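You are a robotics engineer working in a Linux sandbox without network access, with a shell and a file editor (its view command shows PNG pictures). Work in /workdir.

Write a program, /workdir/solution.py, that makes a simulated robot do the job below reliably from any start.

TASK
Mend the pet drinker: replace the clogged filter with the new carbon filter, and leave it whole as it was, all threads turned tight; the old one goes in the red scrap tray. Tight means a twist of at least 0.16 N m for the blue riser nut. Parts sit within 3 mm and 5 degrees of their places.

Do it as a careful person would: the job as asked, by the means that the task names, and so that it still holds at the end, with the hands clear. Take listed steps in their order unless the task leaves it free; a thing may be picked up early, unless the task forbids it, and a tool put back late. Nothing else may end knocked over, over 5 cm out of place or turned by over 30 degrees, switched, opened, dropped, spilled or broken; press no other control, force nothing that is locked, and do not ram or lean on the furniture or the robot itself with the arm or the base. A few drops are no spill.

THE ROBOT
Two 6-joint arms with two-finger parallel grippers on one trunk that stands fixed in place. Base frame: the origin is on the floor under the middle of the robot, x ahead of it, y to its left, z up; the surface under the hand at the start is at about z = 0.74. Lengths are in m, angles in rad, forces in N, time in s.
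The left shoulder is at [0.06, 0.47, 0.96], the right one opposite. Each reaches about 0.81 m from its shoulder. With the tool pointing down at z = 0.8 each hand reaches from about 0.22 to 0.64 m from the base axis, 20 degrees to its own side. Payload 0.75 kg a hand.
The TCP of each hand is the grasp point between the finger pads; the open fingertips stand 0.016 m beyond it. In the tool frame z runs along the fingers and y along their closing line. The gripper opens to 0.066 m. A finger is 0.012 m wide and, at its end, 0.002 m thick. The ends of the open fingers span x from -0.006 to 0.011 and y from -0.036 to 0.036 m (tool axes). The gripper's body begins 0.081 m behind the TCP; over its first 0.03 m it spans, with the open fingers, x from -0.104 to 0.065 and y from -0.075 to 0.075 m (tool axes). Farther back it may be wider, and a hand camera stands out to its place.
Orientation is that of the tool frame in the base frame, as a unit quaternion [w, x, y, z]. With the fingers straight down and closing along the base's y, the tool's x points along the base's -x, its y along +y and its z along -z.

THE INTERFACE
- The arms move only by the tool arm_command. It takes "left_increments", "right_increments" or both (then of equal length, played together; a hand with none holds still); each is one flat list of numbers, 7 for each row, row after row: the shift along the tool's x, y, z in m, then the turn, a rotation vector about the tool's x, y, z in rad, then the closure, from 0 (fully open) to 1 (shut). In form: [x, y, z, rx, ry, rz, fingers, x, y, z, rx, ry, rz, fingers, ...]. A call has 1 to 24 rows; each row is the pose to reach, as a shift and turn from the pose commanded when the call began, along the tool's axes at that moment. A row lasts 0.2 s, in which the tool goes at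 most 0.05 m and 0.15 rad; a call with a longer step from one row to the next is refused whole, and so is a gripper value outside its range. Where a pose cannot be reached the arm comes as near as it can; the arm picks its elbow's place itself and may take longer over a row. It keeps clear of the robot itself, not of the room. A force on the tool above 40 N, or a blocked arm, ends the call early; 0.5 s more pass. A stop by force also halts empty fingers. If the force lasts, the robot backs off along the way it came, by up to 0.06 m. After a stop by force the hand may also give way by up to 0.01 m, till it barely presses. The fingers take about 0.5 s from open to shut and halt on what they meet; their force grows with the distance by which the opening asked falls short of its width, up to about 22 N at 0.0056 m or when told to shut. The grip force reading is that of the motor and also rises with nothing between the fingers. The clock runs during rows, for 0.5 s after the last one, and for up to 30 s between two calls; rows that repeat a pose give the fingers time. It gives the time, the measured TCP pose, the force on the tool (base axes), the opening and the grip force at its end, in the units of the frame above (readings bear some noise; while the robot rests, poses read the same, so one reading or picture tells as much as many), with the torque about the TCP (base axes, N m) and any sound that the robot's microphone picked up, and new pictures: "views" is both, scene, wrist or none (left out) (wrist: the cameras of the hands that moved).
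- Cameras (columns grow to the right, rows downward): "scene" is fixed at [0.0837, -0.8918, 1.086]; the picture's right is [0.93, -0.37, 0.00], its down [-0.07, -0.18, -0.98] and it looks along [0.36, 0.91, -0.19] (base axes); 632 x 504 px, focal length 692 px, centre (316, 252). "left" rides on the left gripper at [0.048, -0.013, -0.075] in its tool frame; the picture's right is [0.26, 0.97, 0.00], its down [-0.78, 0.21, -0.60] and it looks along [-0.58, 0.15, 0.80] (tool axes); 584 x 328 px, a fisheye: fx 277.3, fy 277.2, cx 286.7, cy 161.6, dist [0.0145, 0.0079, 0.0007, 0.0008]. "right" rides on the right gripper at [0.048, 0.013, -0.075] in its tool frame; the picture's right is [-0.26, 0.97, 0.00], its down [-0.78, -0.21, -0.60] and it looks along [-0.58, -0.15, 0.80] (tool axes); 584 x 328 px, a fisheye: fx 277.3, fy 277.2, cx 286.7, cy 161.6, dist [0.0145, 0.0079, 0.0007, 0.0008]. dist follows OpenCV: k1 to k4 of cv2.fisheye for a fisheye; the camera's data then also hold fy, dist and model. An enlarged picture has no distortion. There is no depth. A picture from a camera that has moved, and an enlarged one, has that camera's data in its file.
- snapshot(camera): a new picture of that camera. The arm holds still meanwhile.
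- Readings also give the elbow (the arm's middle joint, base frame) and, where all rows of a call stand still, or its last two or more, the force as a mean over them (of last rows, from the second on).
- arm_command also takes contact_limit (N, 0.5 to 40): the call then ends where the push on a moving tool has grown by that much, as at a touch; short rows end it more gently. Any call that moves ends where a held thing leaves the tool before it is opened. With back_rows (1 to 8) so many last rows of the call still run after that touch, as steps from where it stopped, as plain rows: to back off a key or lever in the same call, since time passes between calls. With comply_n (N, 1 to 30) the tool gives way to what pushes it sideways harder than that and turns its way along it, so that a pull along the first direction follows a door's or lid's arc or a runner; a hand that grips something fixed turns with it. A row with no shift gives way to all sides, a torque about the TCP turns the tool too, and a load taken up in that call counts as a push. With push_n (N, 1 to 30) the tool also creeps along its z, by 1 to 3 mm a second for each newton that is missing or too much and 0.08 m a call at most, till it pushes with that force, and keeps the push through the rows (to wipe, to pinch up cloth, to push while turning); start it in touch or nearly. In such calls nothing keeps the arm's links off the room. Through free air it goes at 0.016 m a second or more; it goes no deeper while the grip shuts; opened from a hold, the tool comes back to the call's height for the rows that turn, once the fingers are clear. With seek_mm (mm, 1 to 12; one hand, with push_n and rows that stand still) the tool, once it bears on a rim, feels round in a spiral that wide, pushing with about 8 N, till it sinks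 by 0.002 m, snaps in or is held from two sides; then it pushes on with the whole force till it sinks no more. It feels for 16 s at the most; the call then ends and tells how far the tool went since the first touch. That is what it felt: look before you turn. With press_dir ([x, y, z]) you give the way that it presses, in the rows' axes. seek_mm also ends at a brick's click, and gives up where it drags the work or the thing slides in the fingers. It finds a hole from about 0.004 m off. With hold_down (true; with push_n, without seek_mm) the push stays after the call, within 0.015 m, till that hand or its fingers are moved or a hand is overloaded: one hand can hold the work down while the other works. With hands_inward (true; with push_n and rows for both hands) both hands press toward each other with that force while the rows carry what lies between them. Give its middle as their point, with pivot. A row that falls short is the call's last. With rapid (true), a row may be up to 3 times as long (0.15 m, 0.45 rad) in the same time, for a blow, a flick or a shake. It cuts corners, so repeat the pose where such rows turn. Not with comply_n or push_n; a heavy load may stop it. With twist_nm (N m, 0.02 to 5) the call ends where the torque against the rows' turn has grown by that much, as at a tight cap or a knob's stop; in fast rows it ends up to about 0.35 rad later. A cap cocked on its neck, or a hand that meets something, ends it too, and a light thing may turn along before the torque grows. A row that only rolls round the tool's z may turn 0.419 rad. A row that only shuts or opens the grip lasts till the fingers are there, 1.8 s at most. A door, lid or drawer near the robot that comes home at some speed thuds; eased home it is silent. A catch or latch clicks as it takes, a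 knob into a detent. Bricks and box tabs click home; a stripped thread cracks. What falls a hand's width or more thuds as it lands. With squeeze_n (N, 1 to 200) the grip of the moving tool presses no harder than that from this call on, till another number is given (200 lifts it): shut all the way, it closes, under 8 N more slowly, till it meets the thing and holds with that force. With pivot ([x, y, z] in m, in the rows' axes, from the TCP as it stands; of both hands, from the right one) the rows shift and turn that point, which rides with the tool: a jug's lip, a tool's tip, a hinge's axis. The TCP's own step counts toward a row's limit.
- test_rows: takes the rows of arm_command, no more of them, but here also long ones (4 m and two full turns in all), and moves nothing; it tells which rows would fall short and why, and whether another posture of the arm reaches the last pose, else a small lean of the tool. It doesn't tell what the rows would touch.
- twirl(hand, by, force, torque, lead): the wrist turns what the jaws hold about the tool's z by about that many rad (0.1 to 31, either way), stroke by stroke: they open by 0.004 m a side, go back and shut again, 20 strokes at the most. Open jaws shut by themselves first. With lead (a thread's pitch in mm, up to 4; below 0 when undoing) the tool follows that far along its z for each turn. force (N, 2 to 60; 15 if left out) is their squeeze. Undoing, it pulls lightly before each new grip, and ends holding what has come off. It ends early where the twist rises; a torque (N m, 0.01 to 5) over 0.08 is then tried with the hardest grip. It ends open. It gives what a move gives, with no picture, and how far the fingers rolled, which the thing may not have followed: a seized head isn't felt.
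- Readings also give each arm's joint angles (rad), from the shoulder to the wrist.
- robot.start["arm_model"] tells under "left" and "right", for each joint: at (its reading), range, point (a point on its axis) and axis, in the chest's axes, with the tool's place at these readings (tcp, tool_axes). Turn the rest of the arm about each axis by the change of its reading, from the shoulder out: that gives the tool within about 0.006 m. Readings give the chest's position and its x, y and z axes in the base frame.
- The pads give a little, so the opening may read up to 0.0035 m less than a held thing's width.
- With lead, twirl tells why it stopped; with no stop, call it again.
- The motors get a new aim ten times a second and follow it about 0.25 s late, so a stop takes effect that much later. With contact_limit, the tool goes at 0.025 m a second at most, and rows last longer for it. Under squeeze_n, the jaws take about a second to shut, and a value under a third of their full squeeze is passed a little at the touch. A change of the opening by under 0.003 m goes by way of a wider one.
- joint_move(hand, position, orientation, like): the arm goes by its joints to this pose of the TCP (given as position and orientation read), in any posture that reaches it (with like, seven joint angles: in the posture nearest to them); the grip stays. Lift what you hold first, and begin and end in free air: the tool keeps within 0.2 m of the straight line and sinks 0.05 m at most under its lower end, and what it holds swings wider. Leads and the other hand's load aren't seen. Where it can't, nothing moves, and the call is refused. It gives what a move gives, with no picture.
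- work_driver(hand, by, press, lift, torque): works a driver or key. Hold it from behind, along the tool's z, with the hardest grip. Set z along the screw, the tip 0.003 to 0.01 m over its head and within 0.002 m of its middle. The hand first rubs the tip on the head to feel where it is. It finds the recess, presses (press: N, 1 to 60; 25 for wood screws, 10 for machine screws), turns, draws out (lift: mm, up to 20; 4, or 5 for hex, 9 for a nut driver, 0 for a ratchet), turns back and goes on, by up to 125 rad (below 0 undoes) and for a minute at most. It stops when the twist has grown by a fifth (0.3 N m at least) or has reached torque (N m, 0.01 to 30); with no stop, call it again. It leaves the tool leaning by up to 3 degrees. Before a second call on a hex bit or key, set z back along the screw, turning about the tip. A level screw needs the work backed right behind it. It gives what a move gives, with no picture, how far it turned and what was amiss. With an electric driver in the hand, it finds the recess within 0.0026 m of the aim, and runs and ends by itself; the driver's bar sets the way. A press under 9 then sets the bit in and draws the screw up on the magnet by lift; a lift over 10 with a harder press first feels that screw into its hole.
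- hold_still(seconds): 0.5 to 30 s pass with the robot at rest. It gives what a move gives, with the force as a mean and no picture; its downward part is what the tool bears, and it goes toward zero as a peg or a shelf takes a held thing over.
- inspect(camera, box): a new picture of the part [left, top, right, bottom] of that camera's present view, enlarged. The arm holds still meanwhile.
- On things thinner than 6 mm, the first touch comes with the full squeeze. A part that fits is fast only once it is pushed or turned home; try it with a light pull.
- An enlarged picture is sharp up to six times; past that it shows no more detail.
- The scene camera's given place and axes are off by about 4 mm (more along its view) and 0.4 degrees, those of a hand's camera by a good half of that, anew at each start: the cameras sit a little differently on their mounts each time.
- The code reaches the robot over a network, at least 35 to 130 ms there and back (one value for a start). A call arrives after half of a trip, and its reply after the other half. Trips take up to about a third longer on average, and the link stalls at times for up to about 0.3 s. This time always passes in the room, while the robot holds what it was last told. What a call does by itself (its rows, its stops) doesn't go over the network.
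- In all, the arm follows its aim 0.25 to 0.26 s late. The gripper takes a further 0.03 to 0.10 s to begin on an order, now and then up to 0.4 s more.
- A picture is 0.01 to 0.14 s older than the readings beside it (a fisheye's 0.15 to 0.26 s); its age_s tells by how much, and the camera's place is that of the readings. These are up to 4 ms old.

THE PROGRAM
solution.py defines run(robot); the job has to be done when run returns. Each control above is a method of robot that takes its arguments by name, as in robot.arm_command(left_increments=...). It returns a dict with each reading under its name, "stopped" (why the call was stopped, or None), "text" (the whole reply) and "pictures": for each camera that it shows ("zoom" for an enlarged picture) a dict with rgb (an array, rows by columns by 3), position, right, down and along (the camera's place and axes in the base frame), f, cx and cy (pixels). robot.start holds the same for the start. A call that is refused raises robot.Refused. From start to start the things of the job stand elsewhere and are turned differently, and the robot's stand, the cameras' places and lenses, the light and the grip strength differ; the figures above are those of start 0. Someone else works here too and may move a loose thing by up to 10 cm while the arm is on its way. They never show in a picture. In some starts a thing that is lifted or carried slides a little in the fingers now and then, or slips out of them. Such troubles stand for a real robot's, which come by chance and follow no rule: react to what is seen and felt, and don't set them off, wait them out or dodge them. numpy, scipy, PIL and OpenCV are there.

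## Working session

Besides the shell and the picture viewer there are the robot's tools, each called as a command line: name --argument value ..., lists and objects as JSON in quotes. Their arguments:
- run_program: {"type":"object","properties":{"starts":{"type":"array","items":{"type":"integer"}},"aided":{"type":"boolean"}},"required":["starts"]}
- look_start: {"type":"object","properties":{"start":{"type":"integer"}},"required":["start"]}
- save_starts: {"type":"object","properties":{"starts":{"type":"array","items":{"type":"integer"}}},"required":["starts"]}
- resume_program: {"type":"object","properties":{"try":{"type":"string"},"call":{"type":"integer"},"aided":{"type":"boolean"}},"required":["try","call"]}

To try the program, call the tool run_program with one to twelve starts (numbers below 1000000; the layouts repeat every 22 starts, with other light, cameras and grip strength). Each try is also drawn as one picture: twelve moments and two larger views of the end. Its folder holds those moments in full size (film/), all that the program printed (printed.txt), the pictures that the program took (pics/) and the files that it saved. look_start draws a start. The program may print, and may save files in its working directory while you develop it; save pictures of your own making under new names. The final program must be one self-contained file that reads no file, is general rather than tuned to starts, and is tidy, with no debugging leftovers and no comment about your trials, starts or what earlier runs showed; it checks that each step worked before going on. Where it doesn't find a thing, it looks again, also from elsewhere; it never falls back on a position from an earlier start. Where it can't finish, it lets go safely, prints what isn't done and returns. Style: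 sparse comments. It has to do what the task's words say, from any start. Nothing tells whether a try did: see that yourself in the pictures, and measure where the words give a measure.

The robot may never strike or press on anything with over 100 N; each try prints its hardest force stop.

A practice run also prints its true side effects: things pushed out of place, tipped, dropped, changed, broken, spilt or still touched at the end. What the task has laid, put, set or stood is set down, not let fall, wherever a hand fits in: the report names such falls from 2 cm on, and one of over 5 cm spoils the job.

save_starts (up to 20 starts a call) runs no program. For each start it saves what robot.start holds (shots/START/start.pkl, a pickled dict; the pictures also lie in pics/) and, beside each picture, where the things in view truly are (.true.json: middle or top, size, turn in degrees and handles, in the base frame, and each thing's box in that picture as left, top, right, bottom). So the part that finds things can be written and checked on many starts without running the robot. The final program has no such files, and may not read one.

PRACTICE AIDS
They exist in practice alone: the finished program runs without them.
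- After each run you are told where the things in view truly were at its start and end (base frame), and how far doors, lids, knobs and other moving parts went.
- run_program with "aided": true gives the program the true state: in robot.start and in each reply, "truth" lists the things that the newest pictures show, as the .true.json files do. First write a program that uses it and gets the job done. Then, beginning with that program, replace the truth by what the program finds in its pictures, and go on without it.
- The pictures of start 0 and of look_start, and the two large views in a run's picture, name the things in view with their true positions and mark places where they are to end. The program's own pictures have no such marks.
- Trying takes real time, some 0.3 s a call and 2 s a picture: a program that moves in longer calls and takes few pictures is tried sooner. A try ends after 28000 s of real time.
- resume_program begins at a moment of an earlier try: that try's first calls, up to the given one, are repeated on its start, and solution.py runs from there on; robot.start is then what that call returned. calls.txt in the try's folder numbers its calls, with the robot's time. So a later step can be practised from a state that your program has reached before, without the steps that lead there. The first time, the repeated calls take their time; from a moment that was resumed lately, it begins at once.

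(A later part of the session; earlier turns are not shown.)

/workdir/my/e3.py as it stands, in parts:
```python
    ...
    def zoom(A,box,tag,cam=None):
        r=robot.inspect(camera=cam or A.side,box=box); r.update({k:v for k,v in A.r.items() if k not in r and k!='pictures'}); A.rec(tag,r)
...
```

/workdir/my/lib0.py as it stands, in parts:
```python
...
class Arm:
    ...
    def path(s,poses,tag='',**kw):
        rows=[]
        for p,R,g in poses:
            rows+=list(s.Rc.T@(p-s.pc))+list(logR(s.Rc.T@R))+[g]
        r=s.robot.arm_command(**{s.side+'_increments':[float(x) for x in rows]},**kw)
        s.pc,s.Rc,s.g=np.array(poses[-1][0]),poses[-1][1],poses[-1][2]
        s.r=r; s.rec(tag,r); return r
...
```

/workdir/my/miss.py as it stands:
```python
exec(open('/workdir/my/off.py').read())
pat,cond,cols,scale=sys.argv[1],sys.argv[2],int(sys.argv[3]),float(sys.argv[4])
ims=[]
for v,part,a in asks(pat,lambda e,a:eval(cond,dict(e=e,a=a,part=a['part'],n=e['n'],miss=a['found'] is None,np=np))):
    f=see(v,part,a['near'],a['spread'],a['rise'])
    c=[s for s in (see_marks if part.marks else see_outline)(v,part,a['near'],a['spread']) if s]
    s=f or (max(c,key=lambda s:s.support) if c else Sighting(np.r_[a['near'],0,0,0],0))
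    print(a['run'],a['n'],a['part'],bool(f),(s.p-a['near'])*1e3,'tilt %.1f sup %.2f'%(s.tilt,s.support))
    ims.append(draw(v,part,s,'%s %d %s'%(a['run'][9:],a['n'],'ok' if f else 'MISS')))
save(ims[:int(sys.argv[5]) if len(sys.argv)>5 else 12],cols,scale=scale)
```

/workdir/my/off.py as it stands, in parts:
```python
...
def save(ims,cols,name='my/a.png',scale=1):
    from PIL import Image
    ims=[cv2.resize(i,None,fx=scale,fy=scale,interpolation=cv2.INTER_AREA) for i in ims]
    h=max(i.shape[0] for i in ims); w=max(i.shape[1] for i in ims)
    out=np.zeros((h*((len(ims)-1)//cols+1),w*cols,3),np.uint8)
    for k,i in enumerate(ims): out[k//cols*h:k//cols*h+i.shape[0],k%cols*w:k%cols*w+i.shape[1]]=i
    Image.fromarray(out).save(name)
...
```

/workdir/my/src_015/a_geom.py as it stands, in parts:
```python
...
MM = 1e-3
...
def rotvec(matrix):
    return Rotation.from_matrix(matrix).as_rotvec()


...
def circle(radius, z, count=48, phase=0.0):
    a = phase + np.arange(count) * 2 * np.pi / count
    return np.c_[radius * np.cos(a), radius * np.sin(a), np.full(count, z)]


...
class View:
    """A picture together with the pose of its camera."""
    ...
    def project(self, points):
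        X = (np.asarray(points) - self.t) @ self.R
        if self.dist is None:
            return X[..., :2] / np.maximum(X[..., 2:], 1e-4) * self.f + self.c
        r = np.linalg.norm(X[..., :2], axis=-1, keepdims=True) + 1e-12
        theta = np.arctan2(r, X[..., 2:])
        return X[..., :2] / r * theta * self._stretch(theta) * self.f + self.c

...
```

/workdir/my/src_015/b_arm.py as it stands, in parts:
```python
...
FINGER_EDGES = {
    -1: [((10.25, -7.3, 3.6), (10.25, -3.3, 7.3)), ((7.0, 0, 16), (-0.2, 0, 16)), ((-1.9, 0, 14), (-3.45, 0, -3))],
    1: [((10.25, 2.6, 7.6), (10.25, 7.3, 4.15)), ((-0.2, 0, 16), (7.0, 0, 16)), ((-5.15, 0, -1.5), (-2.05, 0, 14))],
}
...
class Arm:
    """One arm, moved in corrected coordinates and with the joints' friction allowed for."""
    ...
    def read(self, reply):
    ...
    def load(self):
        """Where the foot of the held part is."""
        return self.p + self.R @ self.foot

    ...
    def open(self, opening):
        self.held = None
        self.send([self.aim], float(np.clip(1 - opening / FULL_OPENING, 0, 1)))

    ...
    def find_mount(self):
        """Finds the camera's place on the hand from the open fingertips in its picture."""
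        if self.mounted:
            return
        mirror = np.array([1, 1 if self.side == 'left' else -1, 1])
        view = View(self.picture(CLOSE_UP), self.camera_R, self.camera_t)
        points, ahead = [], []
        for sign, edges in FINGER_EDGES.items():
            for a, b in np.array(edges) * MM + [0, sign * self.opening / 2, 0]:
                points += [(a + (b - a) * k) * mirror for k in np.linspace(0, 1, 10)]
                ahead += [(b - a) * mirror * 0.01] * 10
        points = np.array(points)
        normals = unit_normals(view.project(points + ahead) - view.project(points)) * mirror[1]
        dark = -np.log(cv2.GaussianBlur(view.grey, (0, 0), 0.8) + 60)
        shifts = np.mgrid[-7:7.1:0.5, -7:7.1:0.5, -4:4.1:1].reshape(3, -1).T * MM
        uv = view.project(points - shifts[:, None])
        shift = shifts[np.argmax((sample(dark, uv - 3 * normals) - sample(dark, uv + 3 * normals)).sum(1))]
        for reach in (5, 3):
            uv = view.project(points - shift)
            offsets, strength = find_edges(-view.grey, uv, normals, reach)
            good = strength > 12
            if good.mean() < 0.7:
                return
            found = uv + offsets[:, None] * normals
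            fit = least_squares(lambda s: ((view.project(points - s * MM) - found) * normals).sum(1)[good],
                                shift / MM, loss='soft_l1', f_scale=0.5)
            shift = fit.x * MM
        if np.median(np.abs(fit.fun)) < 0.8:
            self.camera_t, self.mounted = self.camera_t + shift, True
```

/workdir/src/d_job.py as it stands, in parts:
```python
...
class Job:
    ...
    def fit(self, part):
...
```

```bash
cd /workdir && cat > my/mounts.py <<'E'
exec(open('/workdir/my/off.py').read())
import glob
for r in sorted(glob.glob('runs/'+sys.argv[1])):
    f=sorted(glob.glob(r+'/state_*'),key=lambda s:int(s.split('state_')[1].split('_')[0]))[0]
    S=pickle.load(open(f,'rb')); out=''
    for s,y in(('left',-13),('right',13)):
        a=S['arms'][s]; out+=' %s %s %s sh %.1f tilt %s'%(s[0],a['mounted'],np.round(a['camera_t']*1e3-[48,y,-75],1),a['shift_error'][2]*1e3,np.round(np.degrees(rotvec(a['turn_error'])),1))
    g=[l for l in open(r+'/trace.txt') if ' op ' in l]
    print(r[5:],out)
E
python3 my/mounts.py '015*'; for s in 2 4 7 8 10 11 13 14 15 18 20 21; do grep -A8 "grip left cap" runs/015_start$s/trace.txt | grep -m1 " l 1 " | cut -c1-100; done; python3 my/miss.py '015_start7' 'n in (18,28,34)  and part=="cap"' 3 0.8
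```

```text
015_start10  l True [-1.2  0.3  2. ] sh -1.3 tilt [-1.8  2.3  0. ] r True [-0.1 -0.8 -3.6] sh 1.3 tilt [ 1.7 -0.2 -0. ]
015_start11  l True [0.8 4.  1.5] sh -0.8 tilt [ 2.2 -1.3  0. ] r True [ 0.1  1.  -4.8] sh 0.2 tilt [-0.1 -1.4  0. ]
015_start13  l True [-0.8  1.6 -0.4] sh -0.0 tilt [-2.4  0.1 -0. ] r True [ 0.5 -0.9 -2.4] sh -1.1 tilt [-0.6 -1.4 -0. ]
015_start14  l True [ 2.8  0.8 -5.3] sh -2.2 tilt [ 2.2 -0.4  0. ] r True [ 1.  -1.1  0.4] sh -4.4 tilt [-3.7 -2.  -0. ]
015_start15  l True [ 1.2  1.7 -2. ] sh 1.0 tilt [ 0.2  3.7 -0. ] r True [-1.4 -0.5 -0.3] sh 1.8 tilt [ 4.8  0.4 -0. ]
015_start18  l True [-2.3  2.1  5.1] sh 0.9 tilt [-2.2  2.9 -0. ] r True [-0.9  2.3 -0.6] sh -3.2 tilt [-0.8  1.9  0. ]
015_start2  l True [ 1.1 -2.2  0.6] sh -0.1 tilt [ 2.  -0.7  0. ] r True [-0.3 -3.5 -2.5] sh -3.4 tilt [-0.  -2.2 -0. ]
015_start20  l True [-4.   2.5  1.7] sh 2.3 tilt [-2.8  1.2 -0. ] r True [-0.5 -2.6 -5.5] sh -3.2 tilt [-1.3 -2.7  0. ]
015_start21  l True [0.4 2.6 2. ] sh 13.8 tilt [-4.9 -3.1 -0.1] r True [-1.6 -1.1 -0.7] sh 1.6 tilt [0.1 1.  0. ]
015_start4  l True [-1.2  1.5 -1. ] sh -0.8 tilt [ 1.8 -1.3  0. ] r True [-2.5  3.2 -4.5] sh 1.8 tilt [-1.4  2.1 -0. ]
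015_start7  l False [-0.9  1.4 -0.1] sh 9.1 tilt [-2.5  4.5 -0. ] r True [-1.2  1.   0. ] sh -1.8 tilt [-2.1 -1.   0. ]
015_start8  l True [-1.9  1.8 -0.7] sh -1.5 tilt [ 0.9 -2.3 -0. ] r True [-4.1 -0.  -1.2] sh -0.3 tilt [-0.1 -0.9  0. ]
 22   43       . l 1 [430.4 102.3 906.6] j7 0.76 op 20.9 F [0.7, -1.5, 3.6] Tz 0.02
 24   45       . l 1 [429.5  51.2 908.8] j7 0.83 op 20.8 F [3.8, -4.3, 0.9] Tz -0.02
 24   44       . l 1 [433.8  45.1 898.4] j7 0.89 op 22.8 F [0.2, -1.3, 0.0] Tz -0.02
 21   40       . l 1 [479.7 154.1 908. ] j7 0.62 op 20.8 F [-1.5, 1.6, 0.0] Tz 0.05
 21   39       . l 1 [479.9  98.9 907.3] j7 0.74 op 20.6 F [1.6, -1.1, -0.4] Tz -0.02
 20   41       . l 1 [429.  101.8 906.3] j7 0.75 op 21.0 F [0.2, 1.1, 2.1] Tz 0.02
 23   45       . l 1 [531.9 153.1 907.2] j7 0.60 op 21.0 F [2.1, -0.9, -0.5] Tz -0.03
 23   45       . l 1 [479.9 200.6 913.6] j7 0.55 op 20.2 F [0.8, 0.5, -0.3] Tz -0.07
 22   42       . l 1 [428.5  43.  909.2] j7 0.88 op 20.8 F [1.9, -1.8, 0.4] Tz -0.01
 25   48       . l 1 [432.2 148.4 905.1] j7 0.76 op 20.8 F [0.0, 1.9, 2.8] Tz -0.03
 23   42       . l 1 [432.4  52.2 902.8] j7 0.86 op 21.0 F [3.2, -7.2, 1.0] Tz 0.02
 24   44       . l 1 [487.5 105.5 902.9] j7 0.71 op 21.2 F [-4.6, 2.8, 1.4] Tz 0.05
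015_start7 18 cap True [-0.23  0.02 -4.73] tilt 0.1 sup 1.00
015_start7 28 cap True [-0.6   0.37  0.54] tilt 0.1 sup 0.97
015_start7 34 cap False [-0.64  1.2  15.71] tilt 0.0 sup 1.00
```

View /workdir/my/a.png

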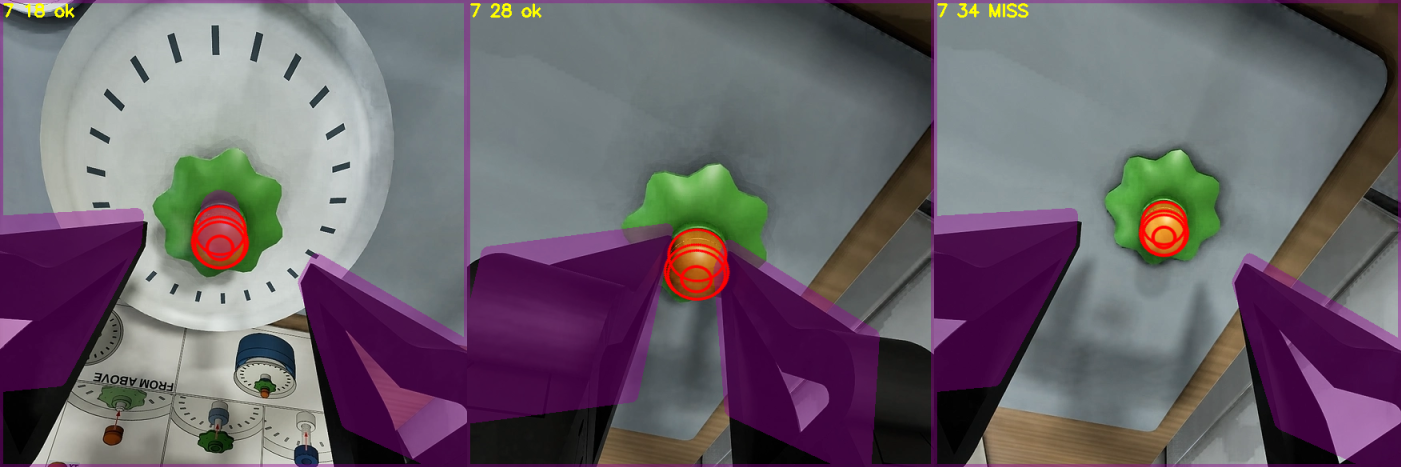

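```bash
cd /workdir && cat > my/mount_off.py <<'E'
exec(open('/workdir/my/off.py').read())
import glob,json
from PIL import Image
ims=[]
for r in sorted(glob.glob('runs/'+sys.argv[1])):
    n=int(r.split('start')[1]); 
    if not os.path.exists(r+'/trace.txt'): continue
    T=open(r+'/trace.txt').read().split('\n')
    done=set()
    for f in sorted(glob.glob(r+'/pics/*zoom.json')):
        d=json.load(open(f))
        if abs(d['f']-470)>40: continue
        side='left' if not done else 'right'
        S=json.load(open(r+'/pics/000_%s.json'%side))
        st=sorted(glob.glob(r+'/state_*'),key=lambda s:int(s.split('state_')[1].split('_')[0]))
        if not st: continue
        a=pickle.load(open(st[0],'rb'))['arms'][side]
        arm=Arm.__new__(Arm); arm.__dict__.update(a); arm.mounted=False; arm.opening=.066
        old=a['camera_t'].copy(); arm.camera_t=np.array([48,-13 if side=='left' else 13,-75])*MM
        d['rgb']=np.array(Image.open(f[:-4]+'png').convert('RGB')); arm.picture=lambda box:d
        arm.find_mount()
        print(r[5:],f[-13:-10],side,arm.mounted,np.round((arm.camera_t-old)*1e3,1),np.round(arm.camera_t*1e3-[48,-13 if side=='left' else 13,-75],1),getattr(arm,'dbg',''))
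        if len(sys.argv)>2:
            v=View(d,arm.camera_R,arm.camera_t); im=v.rgb.copy(); mirror=np.array([1,1 if side=='left' else -1,1])
            for sign,edges in FINGER_EDGES.items():
                for p,q in np.array(edges)*MM+[0,sign*.033,0]:
                    for u in v.project(np.array([(p+(q-p)*k)*mirror for k in np.linspace(0,1,10)])): cv2.circle(im,(int(u[0]*16),int(u[1]*16)),16,(255,0,0),-1,16,4)
            ims.append(im)
        done.add(side)
        if len(done)==2: break
if ims: save(ims,2,scale=1.2)
E
sed -i 's/for reach in (5, 3):/for reach in (5, 3):/; s/        if np.median(np.abs(fit.fun)) < 0.8:/        self.dbg = (round(good.mean(), 2), round(np.median(np.abs(fit.fun)), 2))\n        if np.median(np.abs(fit.fun)) < 0.8:/' src/b_arm.py; python3 my/mount_off.py '015*'; python3 my/mount_off.py '015_start7' 1
```

```text
015_start10 005 left True [-0.1  0.   0.1] [-1.3  0.3  2.1] (np.float64(1.0), np.float64(0.54))
015_start10 015 right True [ 0.1  0.  -0.3] [-0.  -0.7 -3.9] (np.float64(1.0), np.float64(0.55))
015_start11 005 left True [-0.1  0.   0.1] [0.7 4.  1.6] (np.float64(1.0), np.float64(0.4))
015_start11 015 right True [-0.1 -0.   0.1] [ 0.1  1.  -4.7] (np.float64(1.0), np.float64(0.49))
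015_start13 005 left True [ 0. -0. -0.] [-0.8  1.6 -0.4] (np.float64(1.0), np.float64(0.48))
015_start13 015 right True [ 0.1  0.  -0.1] [ 0.6 -0.8 -2.6] (np.float64(1.0), np.float64(0.53))
015_start14 005 left True [-0.2  0.1  0.5] [ 2.6  0.9 -4.8] (np.float64(1.0), np.float64(0.54))
015_start14 016 right True [-0.1 -0.   0.1] [ 1.  -1.1  0.5] (np.float64(1.0), np.float64(0.45))
015_start15 005 left True [ 0. -0. -0.] [ 1.2  1.7 -2. ] (np.float64(1.0), np.float64(0.37))
015_start15 015 right True [ 0.1  0.  -0.1] [-1.4 -0.5 -0.4] (np.float64(1.0), np.float64(0.48))
015_start18 005 left True [0. 0. 0.] [-2.3  2.1  5.1] (np.float64(1.0), np.float64(0.61))
015_start18 018 right True [-0.1 -0.   0.1] [-0.9  2.3 -0.5] (np.float64(0.88), np.float64(0.38))
015_start2 005 left True [ 0.  0. -0.] [ 1.1 -2.2  0.6] (np.float64(1.0), np.float64(0.4))
015_start2 015 right True [-0.1 -0.   0.1] [-0.3 -3.5 -2.3] (np.float64(1.0), np.float64(0.3))
015_start20 005 left True [ 0.2 -0.  -0.4] [-3.9  2.4  1.2] (np.float64(1.0), np.float64(0.59))
015_start20 018 right True [-0.1 -0.   0.2] [-0.5 -2.6 -5.3] (np.float64(0.98), np.float64(0.43))
015_start21 005 left True [-0.1  0.   0.1] [0.3 2.6 2.1] (np.float64(1.0), np.float64(0.66))
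015_start21 021 right True [ 0.1  0.  -0.1] [-1.5 -1.1 -0.9] (np.float64(1.0), np.float64(0.55))
015_start4 005 left True [ 0.1 -0.  -0.1] [-1.1  1.5 -1.1] (np.float64(1.0), np.float64(0.53))
015_start4 015 right True [-0.1 -0.1  0.3] [-2.6  3.2 -4.2] (np.float64(1.0), np.float64(0.65))
015_start7 005 left False [ 0.9 -1.4  0.1] [ 0. -0.  0.] 
015_start7 015 right True [-0.1 -0.   0.1] [-1.2  1.   0.1] (np.float64(0.98), np.float64(0.59))
015_start8 005 left True [-0.2  0.1  0.4] [-2.1  1.8 -0.3] (np.float64(1.0), np.float64(0.45))
015_start8 015 right True [ 0.1  0.  -0.2] [-4.1 -0.  -1.3] (np.float64(1.0), np.float64(0.48))
015_start7 005 left False [ 0.9 -1.4  0.1] [ 0. -0.  0.] 
015_start7 015 right True [-0.1 -0.   0.1] [-1.2  1.   0.1] (np.float64(0.98), np.float64(0.59))
```

View /workdir/my/a.png

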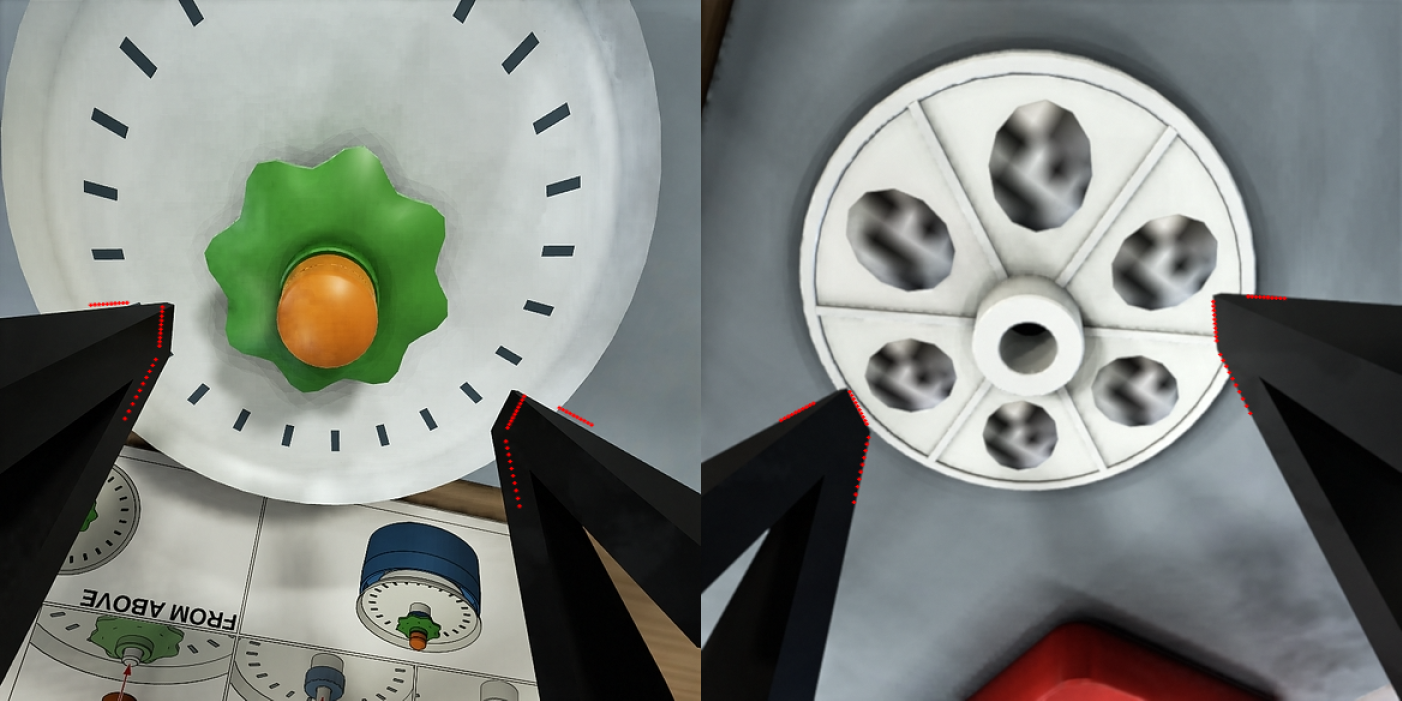

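```bash
cd /workdir && python3 - <<'E'
s=open('src/b_arm.py').read()
s=s.replace("shifts = np.mgrid[-7:7.1:0.5, -7:7.1:0.5, -4:4.1:1].reshape(3, -1).T * MM","shifts = np.mgrid[-11:11.1:0.7, -9:9.1:0.7, -14:14.1:1.4].reshape(3, -1).T * MM")
s=s.replace("np.median(np.abs(fit.fun)) < 0.8","np.median(np.abs(fit.fun)) < 1.2")
open('src/b_arm.py','w').write(s)
E
python3 my/mount_off.py '015*' | cut -c1-75 | head -30; sed -i '/self.dbg = /d' src/b_arm.py; grep -A9 "grip left cap" runs/015_start14/trace.txt | cut -c1-150;  grep -B3 -A9 "grip left cap" runs/015_start20/trace.txt | head -14| cut -c1-150
```

```text
015_start10 005 left True [-0.1  0.   0.1] [-1.3  0.3  2.1] (np.float64(1.0
015_start10 015 right True [ 0.1  0.  -0.3] [-0.  -0.7 -3.9] (np.float64(1.
015_start11 005 left True [-0.1  0.   0.1] [0.7 4.  1.6] (np.float64(1.0), 
015_start11 015 right True [-0.1 -0.   0.1] [ 0.1  1.  -4.7] (np.float64(1.
015_start13 005 left True [ 0.  0. -0.] [-0.8  1.6 -0.4] (np.float64(1.0), 
015_start13 015 right True [ 0.1  0.  -0.2] [ 0.6 -0.8 -2.6] (np.float64(1.
015_start14 005 left True [-0.2  0.1  0.5] [ 2.6  0.9 -4.8] (np.float64(1.0
015_start14 016 right True [-0.1 -0.   0.1] [ 1.  -1.1  0.5] (np.float64(1.
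015_start15 005 left True [ 0.  0. -0.] [ 1.2  1.7 -2. ] (np.float64(1.0), 
015_start15 015 right True [ 0.1  0.  -0.1] [-1.4 -0.5 -0.4] (np.float64(1.
015_start18 005 left True [ 0.  0. -0.] [-2.3  2.1  5.1] (np.float64(1.0), 
015_start18 018 right True [-0.1 -0.   0.1] [-0.9  2.3 -0.5] (np.float64(0.
015_start2 005 left True [ 0.  0. -0.] [ 1.1 -2.2  0.6] (np.float64(1.0), n
015_start2 015 right True [-0.1 -0.   0.1] [-0.3 -3.5 -2.3] (np.float64(1.0
015_start20 005 left True [ 0.2 -0.  -0.4] [-3.9  2.4  1.2] (np.float64(1.0
015_start20 018 right True [-0.1 -0.   0.1] [-0.5 -2.6 -5.3] (np.float64(0.
015_start21 005 left True [-0.1  0.   0.1] [0.3 2.6 2.1] (np.float64(1.0), 
015_start21 021 right True [ 0.1  0.  -0.1] [-1.5 -1.1 -0.9] (np.float64(1.
015_start4 005 left True [ 0.1 -0.  -0.2] [-1.1  1.5 -1.2] (np.float64(1.0)
015_start4 015 right True [-0.1 -0.1  0.3] [-2.6  3.2 -4.2] (np.float64(1.0
015_start7 005 left True [ 4.4 -1.9 -7.3] [ 3.4 -0.4 -7.4] (np.float64(1.0)
015_start7 015 right True [-0.1 -0.   0.1] [-1.2  1.   0.1] (np.float64(0.9
015_start8 005 left True [-0.2  0.1  0.4] [-2.1  1.8 -0.3] (np.float64(1.0)
015_start8 015 right True [ 0.1  0.  -0.2] [-4.1 -0.  -1.3] (np.float64(1.0
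 18   39   grip left cap [0.479, 0.201, 0.892] 
 19   41       . l 3 [479.4 200.8 920.6] j7 0.55 op 41.0 F [0.3, -0.7, 1.8] Tz 0.08
 20   42       . l 3 [480.  200.4 913.5] j7 0.55 op 41.0 F [0.0, -0.5, 1.4] Tz 0.04
 21   43       . l 2 [478.3 200.9 911. ] j7 0.55 op 41.0 F [0.7, -1.1, 1.6] Tz -0.05
 22   44       . l 2 [479.4 200.3 913.3] j7 0.55 op 41.0 F [0.7, 0.8, -0.9] Tz -0.06
 23   45    !! None heard: pop
 23   45       . l 1 [479.9 200.6 913.6] j7 0.55 op 20.2 F [0.8, 0.5, -0.3] Tz -0.07
 24   47       . l 4 [479.4 201.2 917.9] j7 0.55 op 20.2 F [1.3, -0.5, -2.4] Tz -0.02
 25   48       . l 3 [479.5 201.  928.5] j7 0.55 op 20.2 F [0.3, 0.6, -2.1] Tz -0.03
 25   48   park left
 19   38       . l 19 [432.4  53.7 927.2] j7 0.85 op 65.7 F [-4.6, 5.3, -0.4] Tz -0.03
 20   38     see dish [432.8  52.4 843. ] (array([ 0.2, -0.3,  0.2]), array([-0.1,  0. ]), 'yaw 12.6 sup 1.00') ([0.43, 0.052, 0.851], -90.0, 0) 0.2s
 20   38     see cap [433.   52.1 893. ] (array([-0.4, -0.1, -4.4]), array([-0.,  0.]), 'yaw -47.5 sup 0.97') ([0.43, 0.052, 0.896], -90.0, 0) 0.2s
 20   38   grip left cap [0.433, 0.052, 0.888] 
 21   40       . l 3 [433.4  52.  912.8] j7 0.86 op 41.1 F [4.4, -4.1, -0.2] Tz -0.07
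 22   41       . l 3 [432.6  52.  903.4] j7 0.86 op 41.1 F [4.2, -4.3, 0.6] Tz 0.02
 23   42       . l 1 [432.4  52.2 902.8] j7 0.86 op 21.0 F [3.2, -7.2, 1.0] Tz 0.02
 24   43    !! None heard: pop
 24   43       . l 4 [433.2  51.9 912.4] j7 0.85 op 21.0 F [-1.7, 1.6, -1.3] Tz 0.03
 25   45       . l 3 [432.6  52.4 920.4] j7 0.85 op 21.0 F [-2.4, 2.8, -1.7] Tz 0.04
 25   45   park left
 25   45   set_down left [0.324, 0.384, 0.749] 
 26   49       . l 19 [324.  380.4 806.1] j7 0.41 op 21.0 F [2.8, -1.5, -1.0] Tz 0.07
--
```

```bash
cd /workdir && sed -n '/remove dish/,$p' runs/015_start18/trace.txt | head -60 | cut -c1-210
```

```text
117  213 remove dish
117  213   over_tank
118  217       . l 19 [430.3 151.5 932. ] j7 0.76 op 66.2 F [-2.9, 3.0, -0.8] Tz -0.03
119  217     see dish [429.1 150.5 843. ] (array([0.7, 0.1, 0.4]), array([-0., -0.]), 'yaw 12.9 sup 1.00') ([0.428, 0.154, 0.852], -88.0, 0) 0.1s
119  217     see dish [429.8 150.6 848. ] (array([-0. , -0. , -4.6]), array([-0., -0.]), 'yaw 12.9 sup 1.00') ([0.428, 0.154, 0.852], -88.0, 0) 0.1s
119  217   grip left dish [0.43, 0.151, 0.843] 
120  220       . l 6 [429.6 150.4 872.9] j7 0.76 op 47.0 F [-0.3, 0.1, 1.2] Tz 0.0
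121  221       . l 3 [428.8 151.  866.6] j7 0.76 op 47.0 F [0.1, 0.7, 2.0] Tz -0.01
122  222       . l 2 [430.  151.5 866.6] j7 0.76 op 47.0 F [-1.2, -0.6, 1.2] Tz 0.02
123  223       . l 1 [429.7 150.4 866.2] j7 0.76 op 26.9 F [0.3, -0.9, 7.3] Tz 0.04
124  224       . l 4 [429.5 150.1 870.1] j7 0.76 op 26.9 F [0.6, -0.2, -2.8] Tz 0.05
125  227       . l 8 [425.9 154.3 909.5] j7 0.75 op 11.7 F [0.9, -0.7, -13.8] Tz 0.04
125  227 TROUBLE in remove the dish slipped out of the fingers
125  227 free_hand
126  228       . l 1 [430.4 150.5 930.2] j7 0.75 op 29.4 F [-0.2, -0.1, -2.2] Tz 0.02
127  229       . l 2 [430. 151. 933.] j7 0.75 op 29.4 F [0.5, 0.3, -2.0] Tz 0.02
127  229   locate dish
127  229   over_tank
128  230       . l 6 [430.7 150.9 934.3] j7 0.75 op 65.7 F [-2.7, 3.4, -0.5] Tz -0.05
129  230     see tank [429.8 150.6 749. ] None ([0.42, 0.161, 0.822], -89.0, 0) 0.1s
129  230   search tank [0.43, 0.151]
130  233       . l 7 [388.6 149.8 949.4] j7 0.82 op 65.7 F [3.7, -4.1, 0.3] Tz -0.02
131  233     see tank [429.8 150.6 749. ] None ([0.42, 0.161, 0.822], -89.0, 0) 0.1s
132  235       . l 6 [371.2 149.8 949.4] j7 0.85 op 65.7 F [1.5, -3.1, 0.0] Tz -0.04
133  235     see tank [412.1 148.5 749. ] None ([0.42, 0.161, 0.822], -89.0, 0) 0.1s
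134  237       . l 9 [477.7 159.5 948.9] j7 0.67 op 65.7 F [-3.6, 3.4, -0.7] Tz 0.02
135  237     see tank [532.1 148.5 749. ] None ([0.42, 0.161, 0.822], -89.0, 0) 0.1s
136  241       . l 14 [242.8 150.3 949.9] j7 1.11 op 65.7 F [2.0, -3.7, -0.2] Tz -0.05
137  241     see tank [282.1 148.5 749. ] None ([0.42, 0.161, 0.822], -89.0, 0) 0.2s
138  245       . l 13 [372.4 325.6 948.4] j7 0.48 op 65.7 F [-2.1, 0.5, -0.1] Tz 0.05
139  245     see tank [412.1 328.5 749. ] None ([0.42, 0.161, 0.822], -89.0, 0) 0.2s
140  248       . l 10 [301.7 418.7 969.4] j7 0.26 op 65.7 F [2.4, -0.9, 0.5] Tz 0.07
141  252       . r 19 [359.4 -48.3 947.4] j7 0.96 op 66.1 F [-2.8, -5.2, -1.3] Tz 0.05
142  252     see tank [412.1 -31.5 749. ] None ([0.42, 0.161, 0.822], -89.0, 0) 0.2s
143  257       . r 19 [ 298.9 -418.3  975.3] j7 0.19 op 66.1 F [2.3, 0.9, 0.9] Tz -0.04
144  260       . l 13 [491.3 329.9 944.6] j7 0.35 op 65.7 F [-3.6, 1.6, -1.1] Tz -0.02
145  260     see tank [532.1 328.5 749. ] None ([0.42, 0.161, 0.822], -89.0, 0) 0.2s
146  264       . l 13 [299.9 418.2 971. ] j7 0.27 op 65.7 F [2.6, -1.2, 1.2] Tz 0.02
147  268       . r 18 [ 425.  -100.3  948.9] j7 0.80 op 66.1 F [-3.0, -3.5, -1.1] Tz 0.03
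148  268     see tank [532.1 -31.5 749. ] None ([0.42, 0.161, 0.822], -89.0, 0) 0.2s
149  273       . r 18 [ 299.5 -420.5  971. ] j7 0.17 op 66.1 F [2.6, 0.1, -0.4] Tz -0.03
150  275       . l 9 [242.9 331.  948.2] j7 0.73 op 65.7 F [-0.1, 0.0, 0.8] Tz -0.03
151  275     see tank [282.1 328.5 749. ] None ([0.42, 0.161, 0.822], -89.0, 0) 0.1s
152  278       . l 9 [298.  417.  967.4] j7 0.27 op 65.7 F [-1.5, 0.7, -0.9] Tz 0.03
153  282       . r 19 [251.6 -33.1 945.7] j7 1.18 op 66.1 F [-1.4, -3.8, -1.2] Tz 0.05
154  282     see tank [282.1 -31.5 749. ] None ([0.42, 0.161, 0.822], -89.0, 0) 0.2s
155  287       . r 19 [ 297.4 -419.6  972.1] j7 0.17 op 66.1 F [3.0, 1.6, 1.5] Tz -0.06
156  290       . l 10 [371.5 507.9 948.7] j7 -0.10 op 65.7 F [-1.8, -0.4, 0.7] Tz 0.06
157  290     see tank [412.1 508.5 749. ] None ([0.42, 0.161, 0.822], -89.0, 0) 0.2s
158  293       . l 10 [298.4 421.8 968.6] j7 0.27 op 65.7 F [2.8, -0.2, 0.4] Tz -0.02
159  296       . r 13 [ 374.2 -212.6  950.5] j7 0.69 op 66.1 F [-2.4, -1.6, -0.4] Tz 0.02
160  296     see tank [ 412.1 -211.5  749. ] None ([0.42, 0.161, 0.822], -89.0, 0) 0.1s
161  299       . r 13 [ 298.1 -417.4  974.3] j7 0.20 op 66.1 F [2.7, 1.4, 0.0] Tz -0.04
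162  303       . l 13 [493.4 506.6 945.6] j7 -0.07 op 65.7 F [-3.0, 0.0, -0.6] Tz 0.06
163  303     see tank [532.1 508.5 749. ] None ([0.42, 0.161, 0.822], -89.0, 0) 0.1s
164  306       . l 13 [301.3 422.2 969.9] j7 0.27 op 65.7 F [3.2, 0.9, 1.5] Tz -0.03
165  310       . r 16 [ 494.4 -214.2  946.6] j7 0.54 op 66.1 F [-4.6, -3.1, 0.1] Tz 0.02
166  310     see tank [ 532.1 -211.5  749. ] None ([0.42, 0.161, 0.822], -89.0, 0) 0.1s
167  314       . r 16 [ 299.9 -419.7  974.2] j7 0.19 op 66.1 F [2.9, 1.2, 0.6] Tz -0.06
168  317       . l 9 [241.5 506.5 950. ] j7 -0.16 op 65.7 F [2.9, 0.1, 0.2] Tz 0.06
```

```bash
cd /workdir && grep -B4 -A3 "grip left dish" runs/015_start{2,8,10,11,13,14,15,20,4}/trace.txt | grep -c . ; for s in 2 4 8 10 11 13 14 15 20; do grep -m1 -A9 "grip left dish" runs/015_start$s/trace.txt | grep -A2 " l 1 " | cut -c1-100; echo; done; ls runs/015_start18/film; grep -A22 "slip_on dish" runs/015_start8/trace.txt | head -60 | cut -c1-200
```

```text
125
120  219       . l 1 [431.3 101.1 868.3] j7 0.76 op 27.0 F [4.7, -4.3, -0.4] Tz -0.01
121  220       . l 4 [430.2 101.8 874.2] j7 0.76 op 27.0 F [3.5, -1.7, -3.3] Tz -0.01
122  222       . l 7 [429.  103.1 929.5] j7 0.76 op 27.0 F [1.0, -0.5, -2.7] Tz -0.06

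125  228       . l 1 [428.   51.1 869.2] j7 0.83 op 27.1 F [2.3, -0.6, 0.2] Tz -0.06
126  230       . l 4 [427.3  52.2 872.8] j7 0.83 op 27.1 F [-1.1, 0.9, -2.4] Tz -0.01
127  232       . l 8 [426.6  52.7 928.9] j7 0.84 op 27.1 F [-0.4, -0.1, -3.8] Tz -0.03

111  208       . l 1 [480.  154.2 868.8] j7 0.61 op 27.0 F [2.3, -0.3, 4.0] Tz 0.02
112  209       . l 4 [479.4 154.4 872.2] j7 0.62 op 27.0 F [1.3, -1.2, -2.8] Tz -0.01
113  212       . l 8 [477.7 155.4 926.7] j7 0.62 op 27.0 F [-0.4, -0.3, -3.2] Tz -0.03

125  214       . l 1 [477.1 103.7 867.5] j7 0.74 op 27.0 F [2.9, -3.5, 0.1] Tz 0.02
126  216       . l 4 [476.2 103.8 871.1] j7 0.74 op 27.0 F [1.8, -1.8, -4.5] Tz 0.01
127  218       . l 8 [474.4 106.6 929.8] j7 0.73 op 27.0 F [0.4, 0.3, -2.5] Tz 0.03

117  215       . l 1 [428.4 100.5 867.9] j7 0.75 op 27.2 F [1.4, -1.6, 6.6] Tz 0.04
118  216       . l 4 [428.2 101.7 870. ] j7 0.75 op 27.2 F [-0.3, -2.2, -2.9] Tz 0.0
119  219       . l 8 [427.2 101.5 929.8] j7 0.76 op 27.2 F [-0.6, 0.0, -2.4] Tz -0.04

128  228       . l 1 [525.8 155.1 867.3] j7 0.61 op 27.1 F [3.4, -2.7, 7.0] Tz 0.04
129  230       . l 4 [524.9 155.9 871.2] j7 0.61 op 27.1 F [1.1, 0.3, -3.4] Tz 0.02
130  232       . l 8 [525.8 155.3 931.2] j7 0.60 op 27.1 F [-5.5, 5.2, -2.5] Tz -0.05

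112  213       . l 1 [479.2 200.  869.8] j7 0.55 op 27.0 F [-0.8, 0.2, 3.1] Tz 0.01
113  215       . l 4 [479.6 201.4 874.4] j7 0.54 op 27.0 F [-0.1, -1.2, -2.6] Tz -0.04
114  217       . l 7 [478.9 202.3 930.3] j7 0.55 op 27.0 F [0.9, 0.2, -2.6] Tz -0.05

123  216       . l 1 [428.4  42.5 867.1] j7 0.88 op 27.1 F [2.3, -2.1, -0.4] Tz 0.06
124  217       . l 4 [428.2  41.8 870.2] j7 0.88 op 27.1 F [-0.9, 0.9, -2.1] Tz 0.07
125  219       . l 8 [427.3  42.5 930.1] j7 0.87 op 27.1 F [-0.1, -1.2, -2.1] Tz 0.05

120  209       . l 1 [432.7  52.4 864.6] j7 0.86 op 26.9 F [-0.6, 1.5, 2.2] Tz 0.05
121  210       . l 4 [432.7  52.7 870.6] j7 0.86 op 26.9 F [-1.4, 0.6, -2.7] Tz 0.04
122  212       . l 7 [432.2  53.8 924.4] j7 0.85 op 26.9 F [-4.0, 3.9, -2.1] Tz 0.03

00_0s.png
01_21s.png
02_49s.png
03_67s.png
04_85s.png
05_102s.png
06_133s.png
07_164s.png
08_198s.png
09_233s.png
10_293s.png
11_328s.png
235  406   slip_on dish 
236  410       . l 16 [478.2 155.8 931. ] j7 0.60 op 27.3 F [-2.5, 3.2, -0.3] Tz 0.01
237  410     see dish [478.4 155.9 906.6] (array([ 0., -0., -0.]), array([-1.3, -0.2]), 'yaw 1.1 sup 0.92') ([0.478, 0.154, 0.915], -90.0, 1) 0.2s
238  411       . l 2 [479.4 155.1 930.2] j7 0.61 op 27.3 F [-4.9, 4.6, -2.3] Tz -0.04
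239  413       . l 6 [480.6 154.1 916.9] j7 0.61 op 27.3 F [-3.2, 3.0, 7.0] Tz -0.06
240  414       . l 4 [481.5 153.7 927. ] j7 0.61 op 27.3 F [-1.2, 0.7, -2.3] Tz 0.03
241  414     see dish [481.6 153.7 902.6] (array([-0.,  0., -0.]), array([-0.9,  0.2]), 'yaw 1.8 sup 0.92') ([0.481, 0.152, 0.911], -89.0, 1) 0.1s
242  416       . l 2 [481.2 154.1 931.4] j7 0.60 op 27.3 F [-2.4, 0.6, -2.1] Tz 0.02
243  416       . l 2 [481.2 154.2 931.6] j7 0.60 op 27.3 F [3.8, -2.9, -1.5] Tz -0.02
244  418       . l 2 [479.5 155.4 931.9] j7 0.60 op 27.3 F [0.8, -0.1, -1.4] Tz -0.03
245  419       . l 6 [480.9 153.8 917.1] j7 0.61 op 27.3 F [-0.5, 1.5, 5.1] Tz -0.04
246  421       . l 4 [481.2 153.2 927.9] j7 0.61 op 27.3 F [-0.2, 0.2, -2.9] Tz -0.03
247  421     see dish [481.3 153.1 903.5] (array([-0., -0.,  0.]), array([-1. ,  0.3]), 'yaw 1.8 sup 0.92') ([0.481, 0.151, 0.912], -90.0, 1) 0.2s
248  422       . l 2 [483.  153.  929.4] j7 0.60 op 27.3 F [1.8, -2.1, -0.6] Tz 0.0
249  423       . l 2 [482.3 154.3 930.7] j7 0.60 op 27.3 F [-0.5, -0.5, -2.3] Tz -0.05
250  425       . l 6 [485.4 154.1 919.2] j7 0.60 op 27.3 F [0.6, -1.7, 6.7] Tz 0.02
251  426       . l 4 [487.3 153.4 931.4] j7 0.60 op 27.3 F [-5.6, 3.7, -1.5] Tz 0.04
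252  426     see dish [487.5 153.2 907. ] (array([-0.5,  0. ,  0.1]), array([0.8, 0.6]), 'yaw 1.7 sup 1.00') ([0.487, 0.151, 0.916], -89.0, 1) 0.1s
253  428       . l 2 [479.6 155.  927.5] j7 0.60 op 27.3 F [5.6, -3.7, -0.8] Tz 0.01
254  428       . l 2 [477.6 155.9 927.8] j7 0.60 op 27.3 F [4.1, -3.4, -1.0] Tz -0.04
255  430       . l 5 [479.  154.5 915.9] j7 0.61 op 27.3 F [0.9, 0.0, 0.5] Tz 0.05
256  432       . l 4 [478.9 154.4 912. ] j7 0.60 op 27.3 F [2.3, -1.0, 1.4] Tz 0.06
257  434       . l 6 [478.9 154.2 881.7] j7 0.60 op 27.3 F [0.8, -0.5, 0.2] Tz 0.08
--
278  464   slip_on dish 
279  469       . l 16 [477.  154.  930.6] j7 0.61 op 27.3 F [-4.7, 4.4, -1.3] Tz 0.02
280  469     see dish [478.1 154.2 906.4] (array([ 0.,  0., -0.]), array([-1.5, -0.3]), 'yaw 1.3 sup 1.00') ([0.478, 0.152, 0.915], -90.0, 2) 0.2s
281  470       . l 2 [481.3 156.5 930.5] j7 0.61 op 27.3 F [-1.2, -0.2, -0.5] Tz 0.03
282  471       . l 2 [480.7 155.3 930.4] j7 0.61 op 27.3 F [2.7, -1.6, 0.0] Tz 0.01
283  472       . l 2 [478.6 155.  930.2] j7 0.61 op 27.3 F [-1.1, 1.2, -1.3] Tz 0.01
284  474       . l 6 [478.1 155.  910.3] j7 0.60 op 27.3 F [-0.3, 0.0, 0.3] Tz 0.02
285  476       . l 6 [478.3 155.  873.7] j7 0.60 op 27.3 F [1.9, -1.3, 0.2] Tz -0.01
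286  477       . l 4 [478.3 154.6 867.5] j7 0.59 op 27.3 F [-0.2, -0.2, 5.8] Tz 0.04
286  477   let_go left 0.935
287  480       . l 1 [478.3 154.7 867.5] j7 0.59 op 41.1 F [0.2, -0.9, 1.0] Tz 0.03
288  482       . l 6 [476.1 156.7 931.8] j7 0.59 op 41.1 F [-0.9, 1.2, -2.6] Tz -0.05
289  482       . l 1 [477.  157.5 932.3] j7 0.60 op 66.0 F [0.5, -0.4, -1.8] Tz 0.0
289  482   over_tank
290  482     see dish [479.7 154.8 843. ] (array([-0.1,  0.5,  0.3]), array([-0.3,  0. ]), 'yaw 0.8 sup 1.00') ([0.479, 0.153, 0.852], -90.0, 0) 0.2s
290  482     see dish [479.6 155.3 846. ] (array([ 0. ,  0. , -2.7]), array([-0.3,  0. ]), 'yaw 0.8 sup 1.00') ([0.479, 0.153, 0.852], -90.0, 0) 0.1s
290  482 fit nut
290  482   over left nut 0.0
291  488       . l 20 [526.  492.7 809.6] j7 -0.07 op 66.0 F [-3.5, 0.0, 0.1] Tz 0.04
292  488     see nut [525.6 498.2 749. ] (array([0., 0., 0.]), array([0., 0.]), 'yaw 0.0 sup 0.91') ([0.524, 0.498, 0.755], 31.0, 0) 0.2s
292  488   grip left nut [0.526, 0.498, 0.749] 
293  490       . l 5 [525.7 498.  778. ] j7 -0.09 op 51.8 F [0.8, -1.1, 1.2] Tz 0.03
294  491       . l 3 [525.6 497.8 769.9] j7 -0.08 op 51.8 F [-4.8, 0.1, 0.9] Tz -0.03
```

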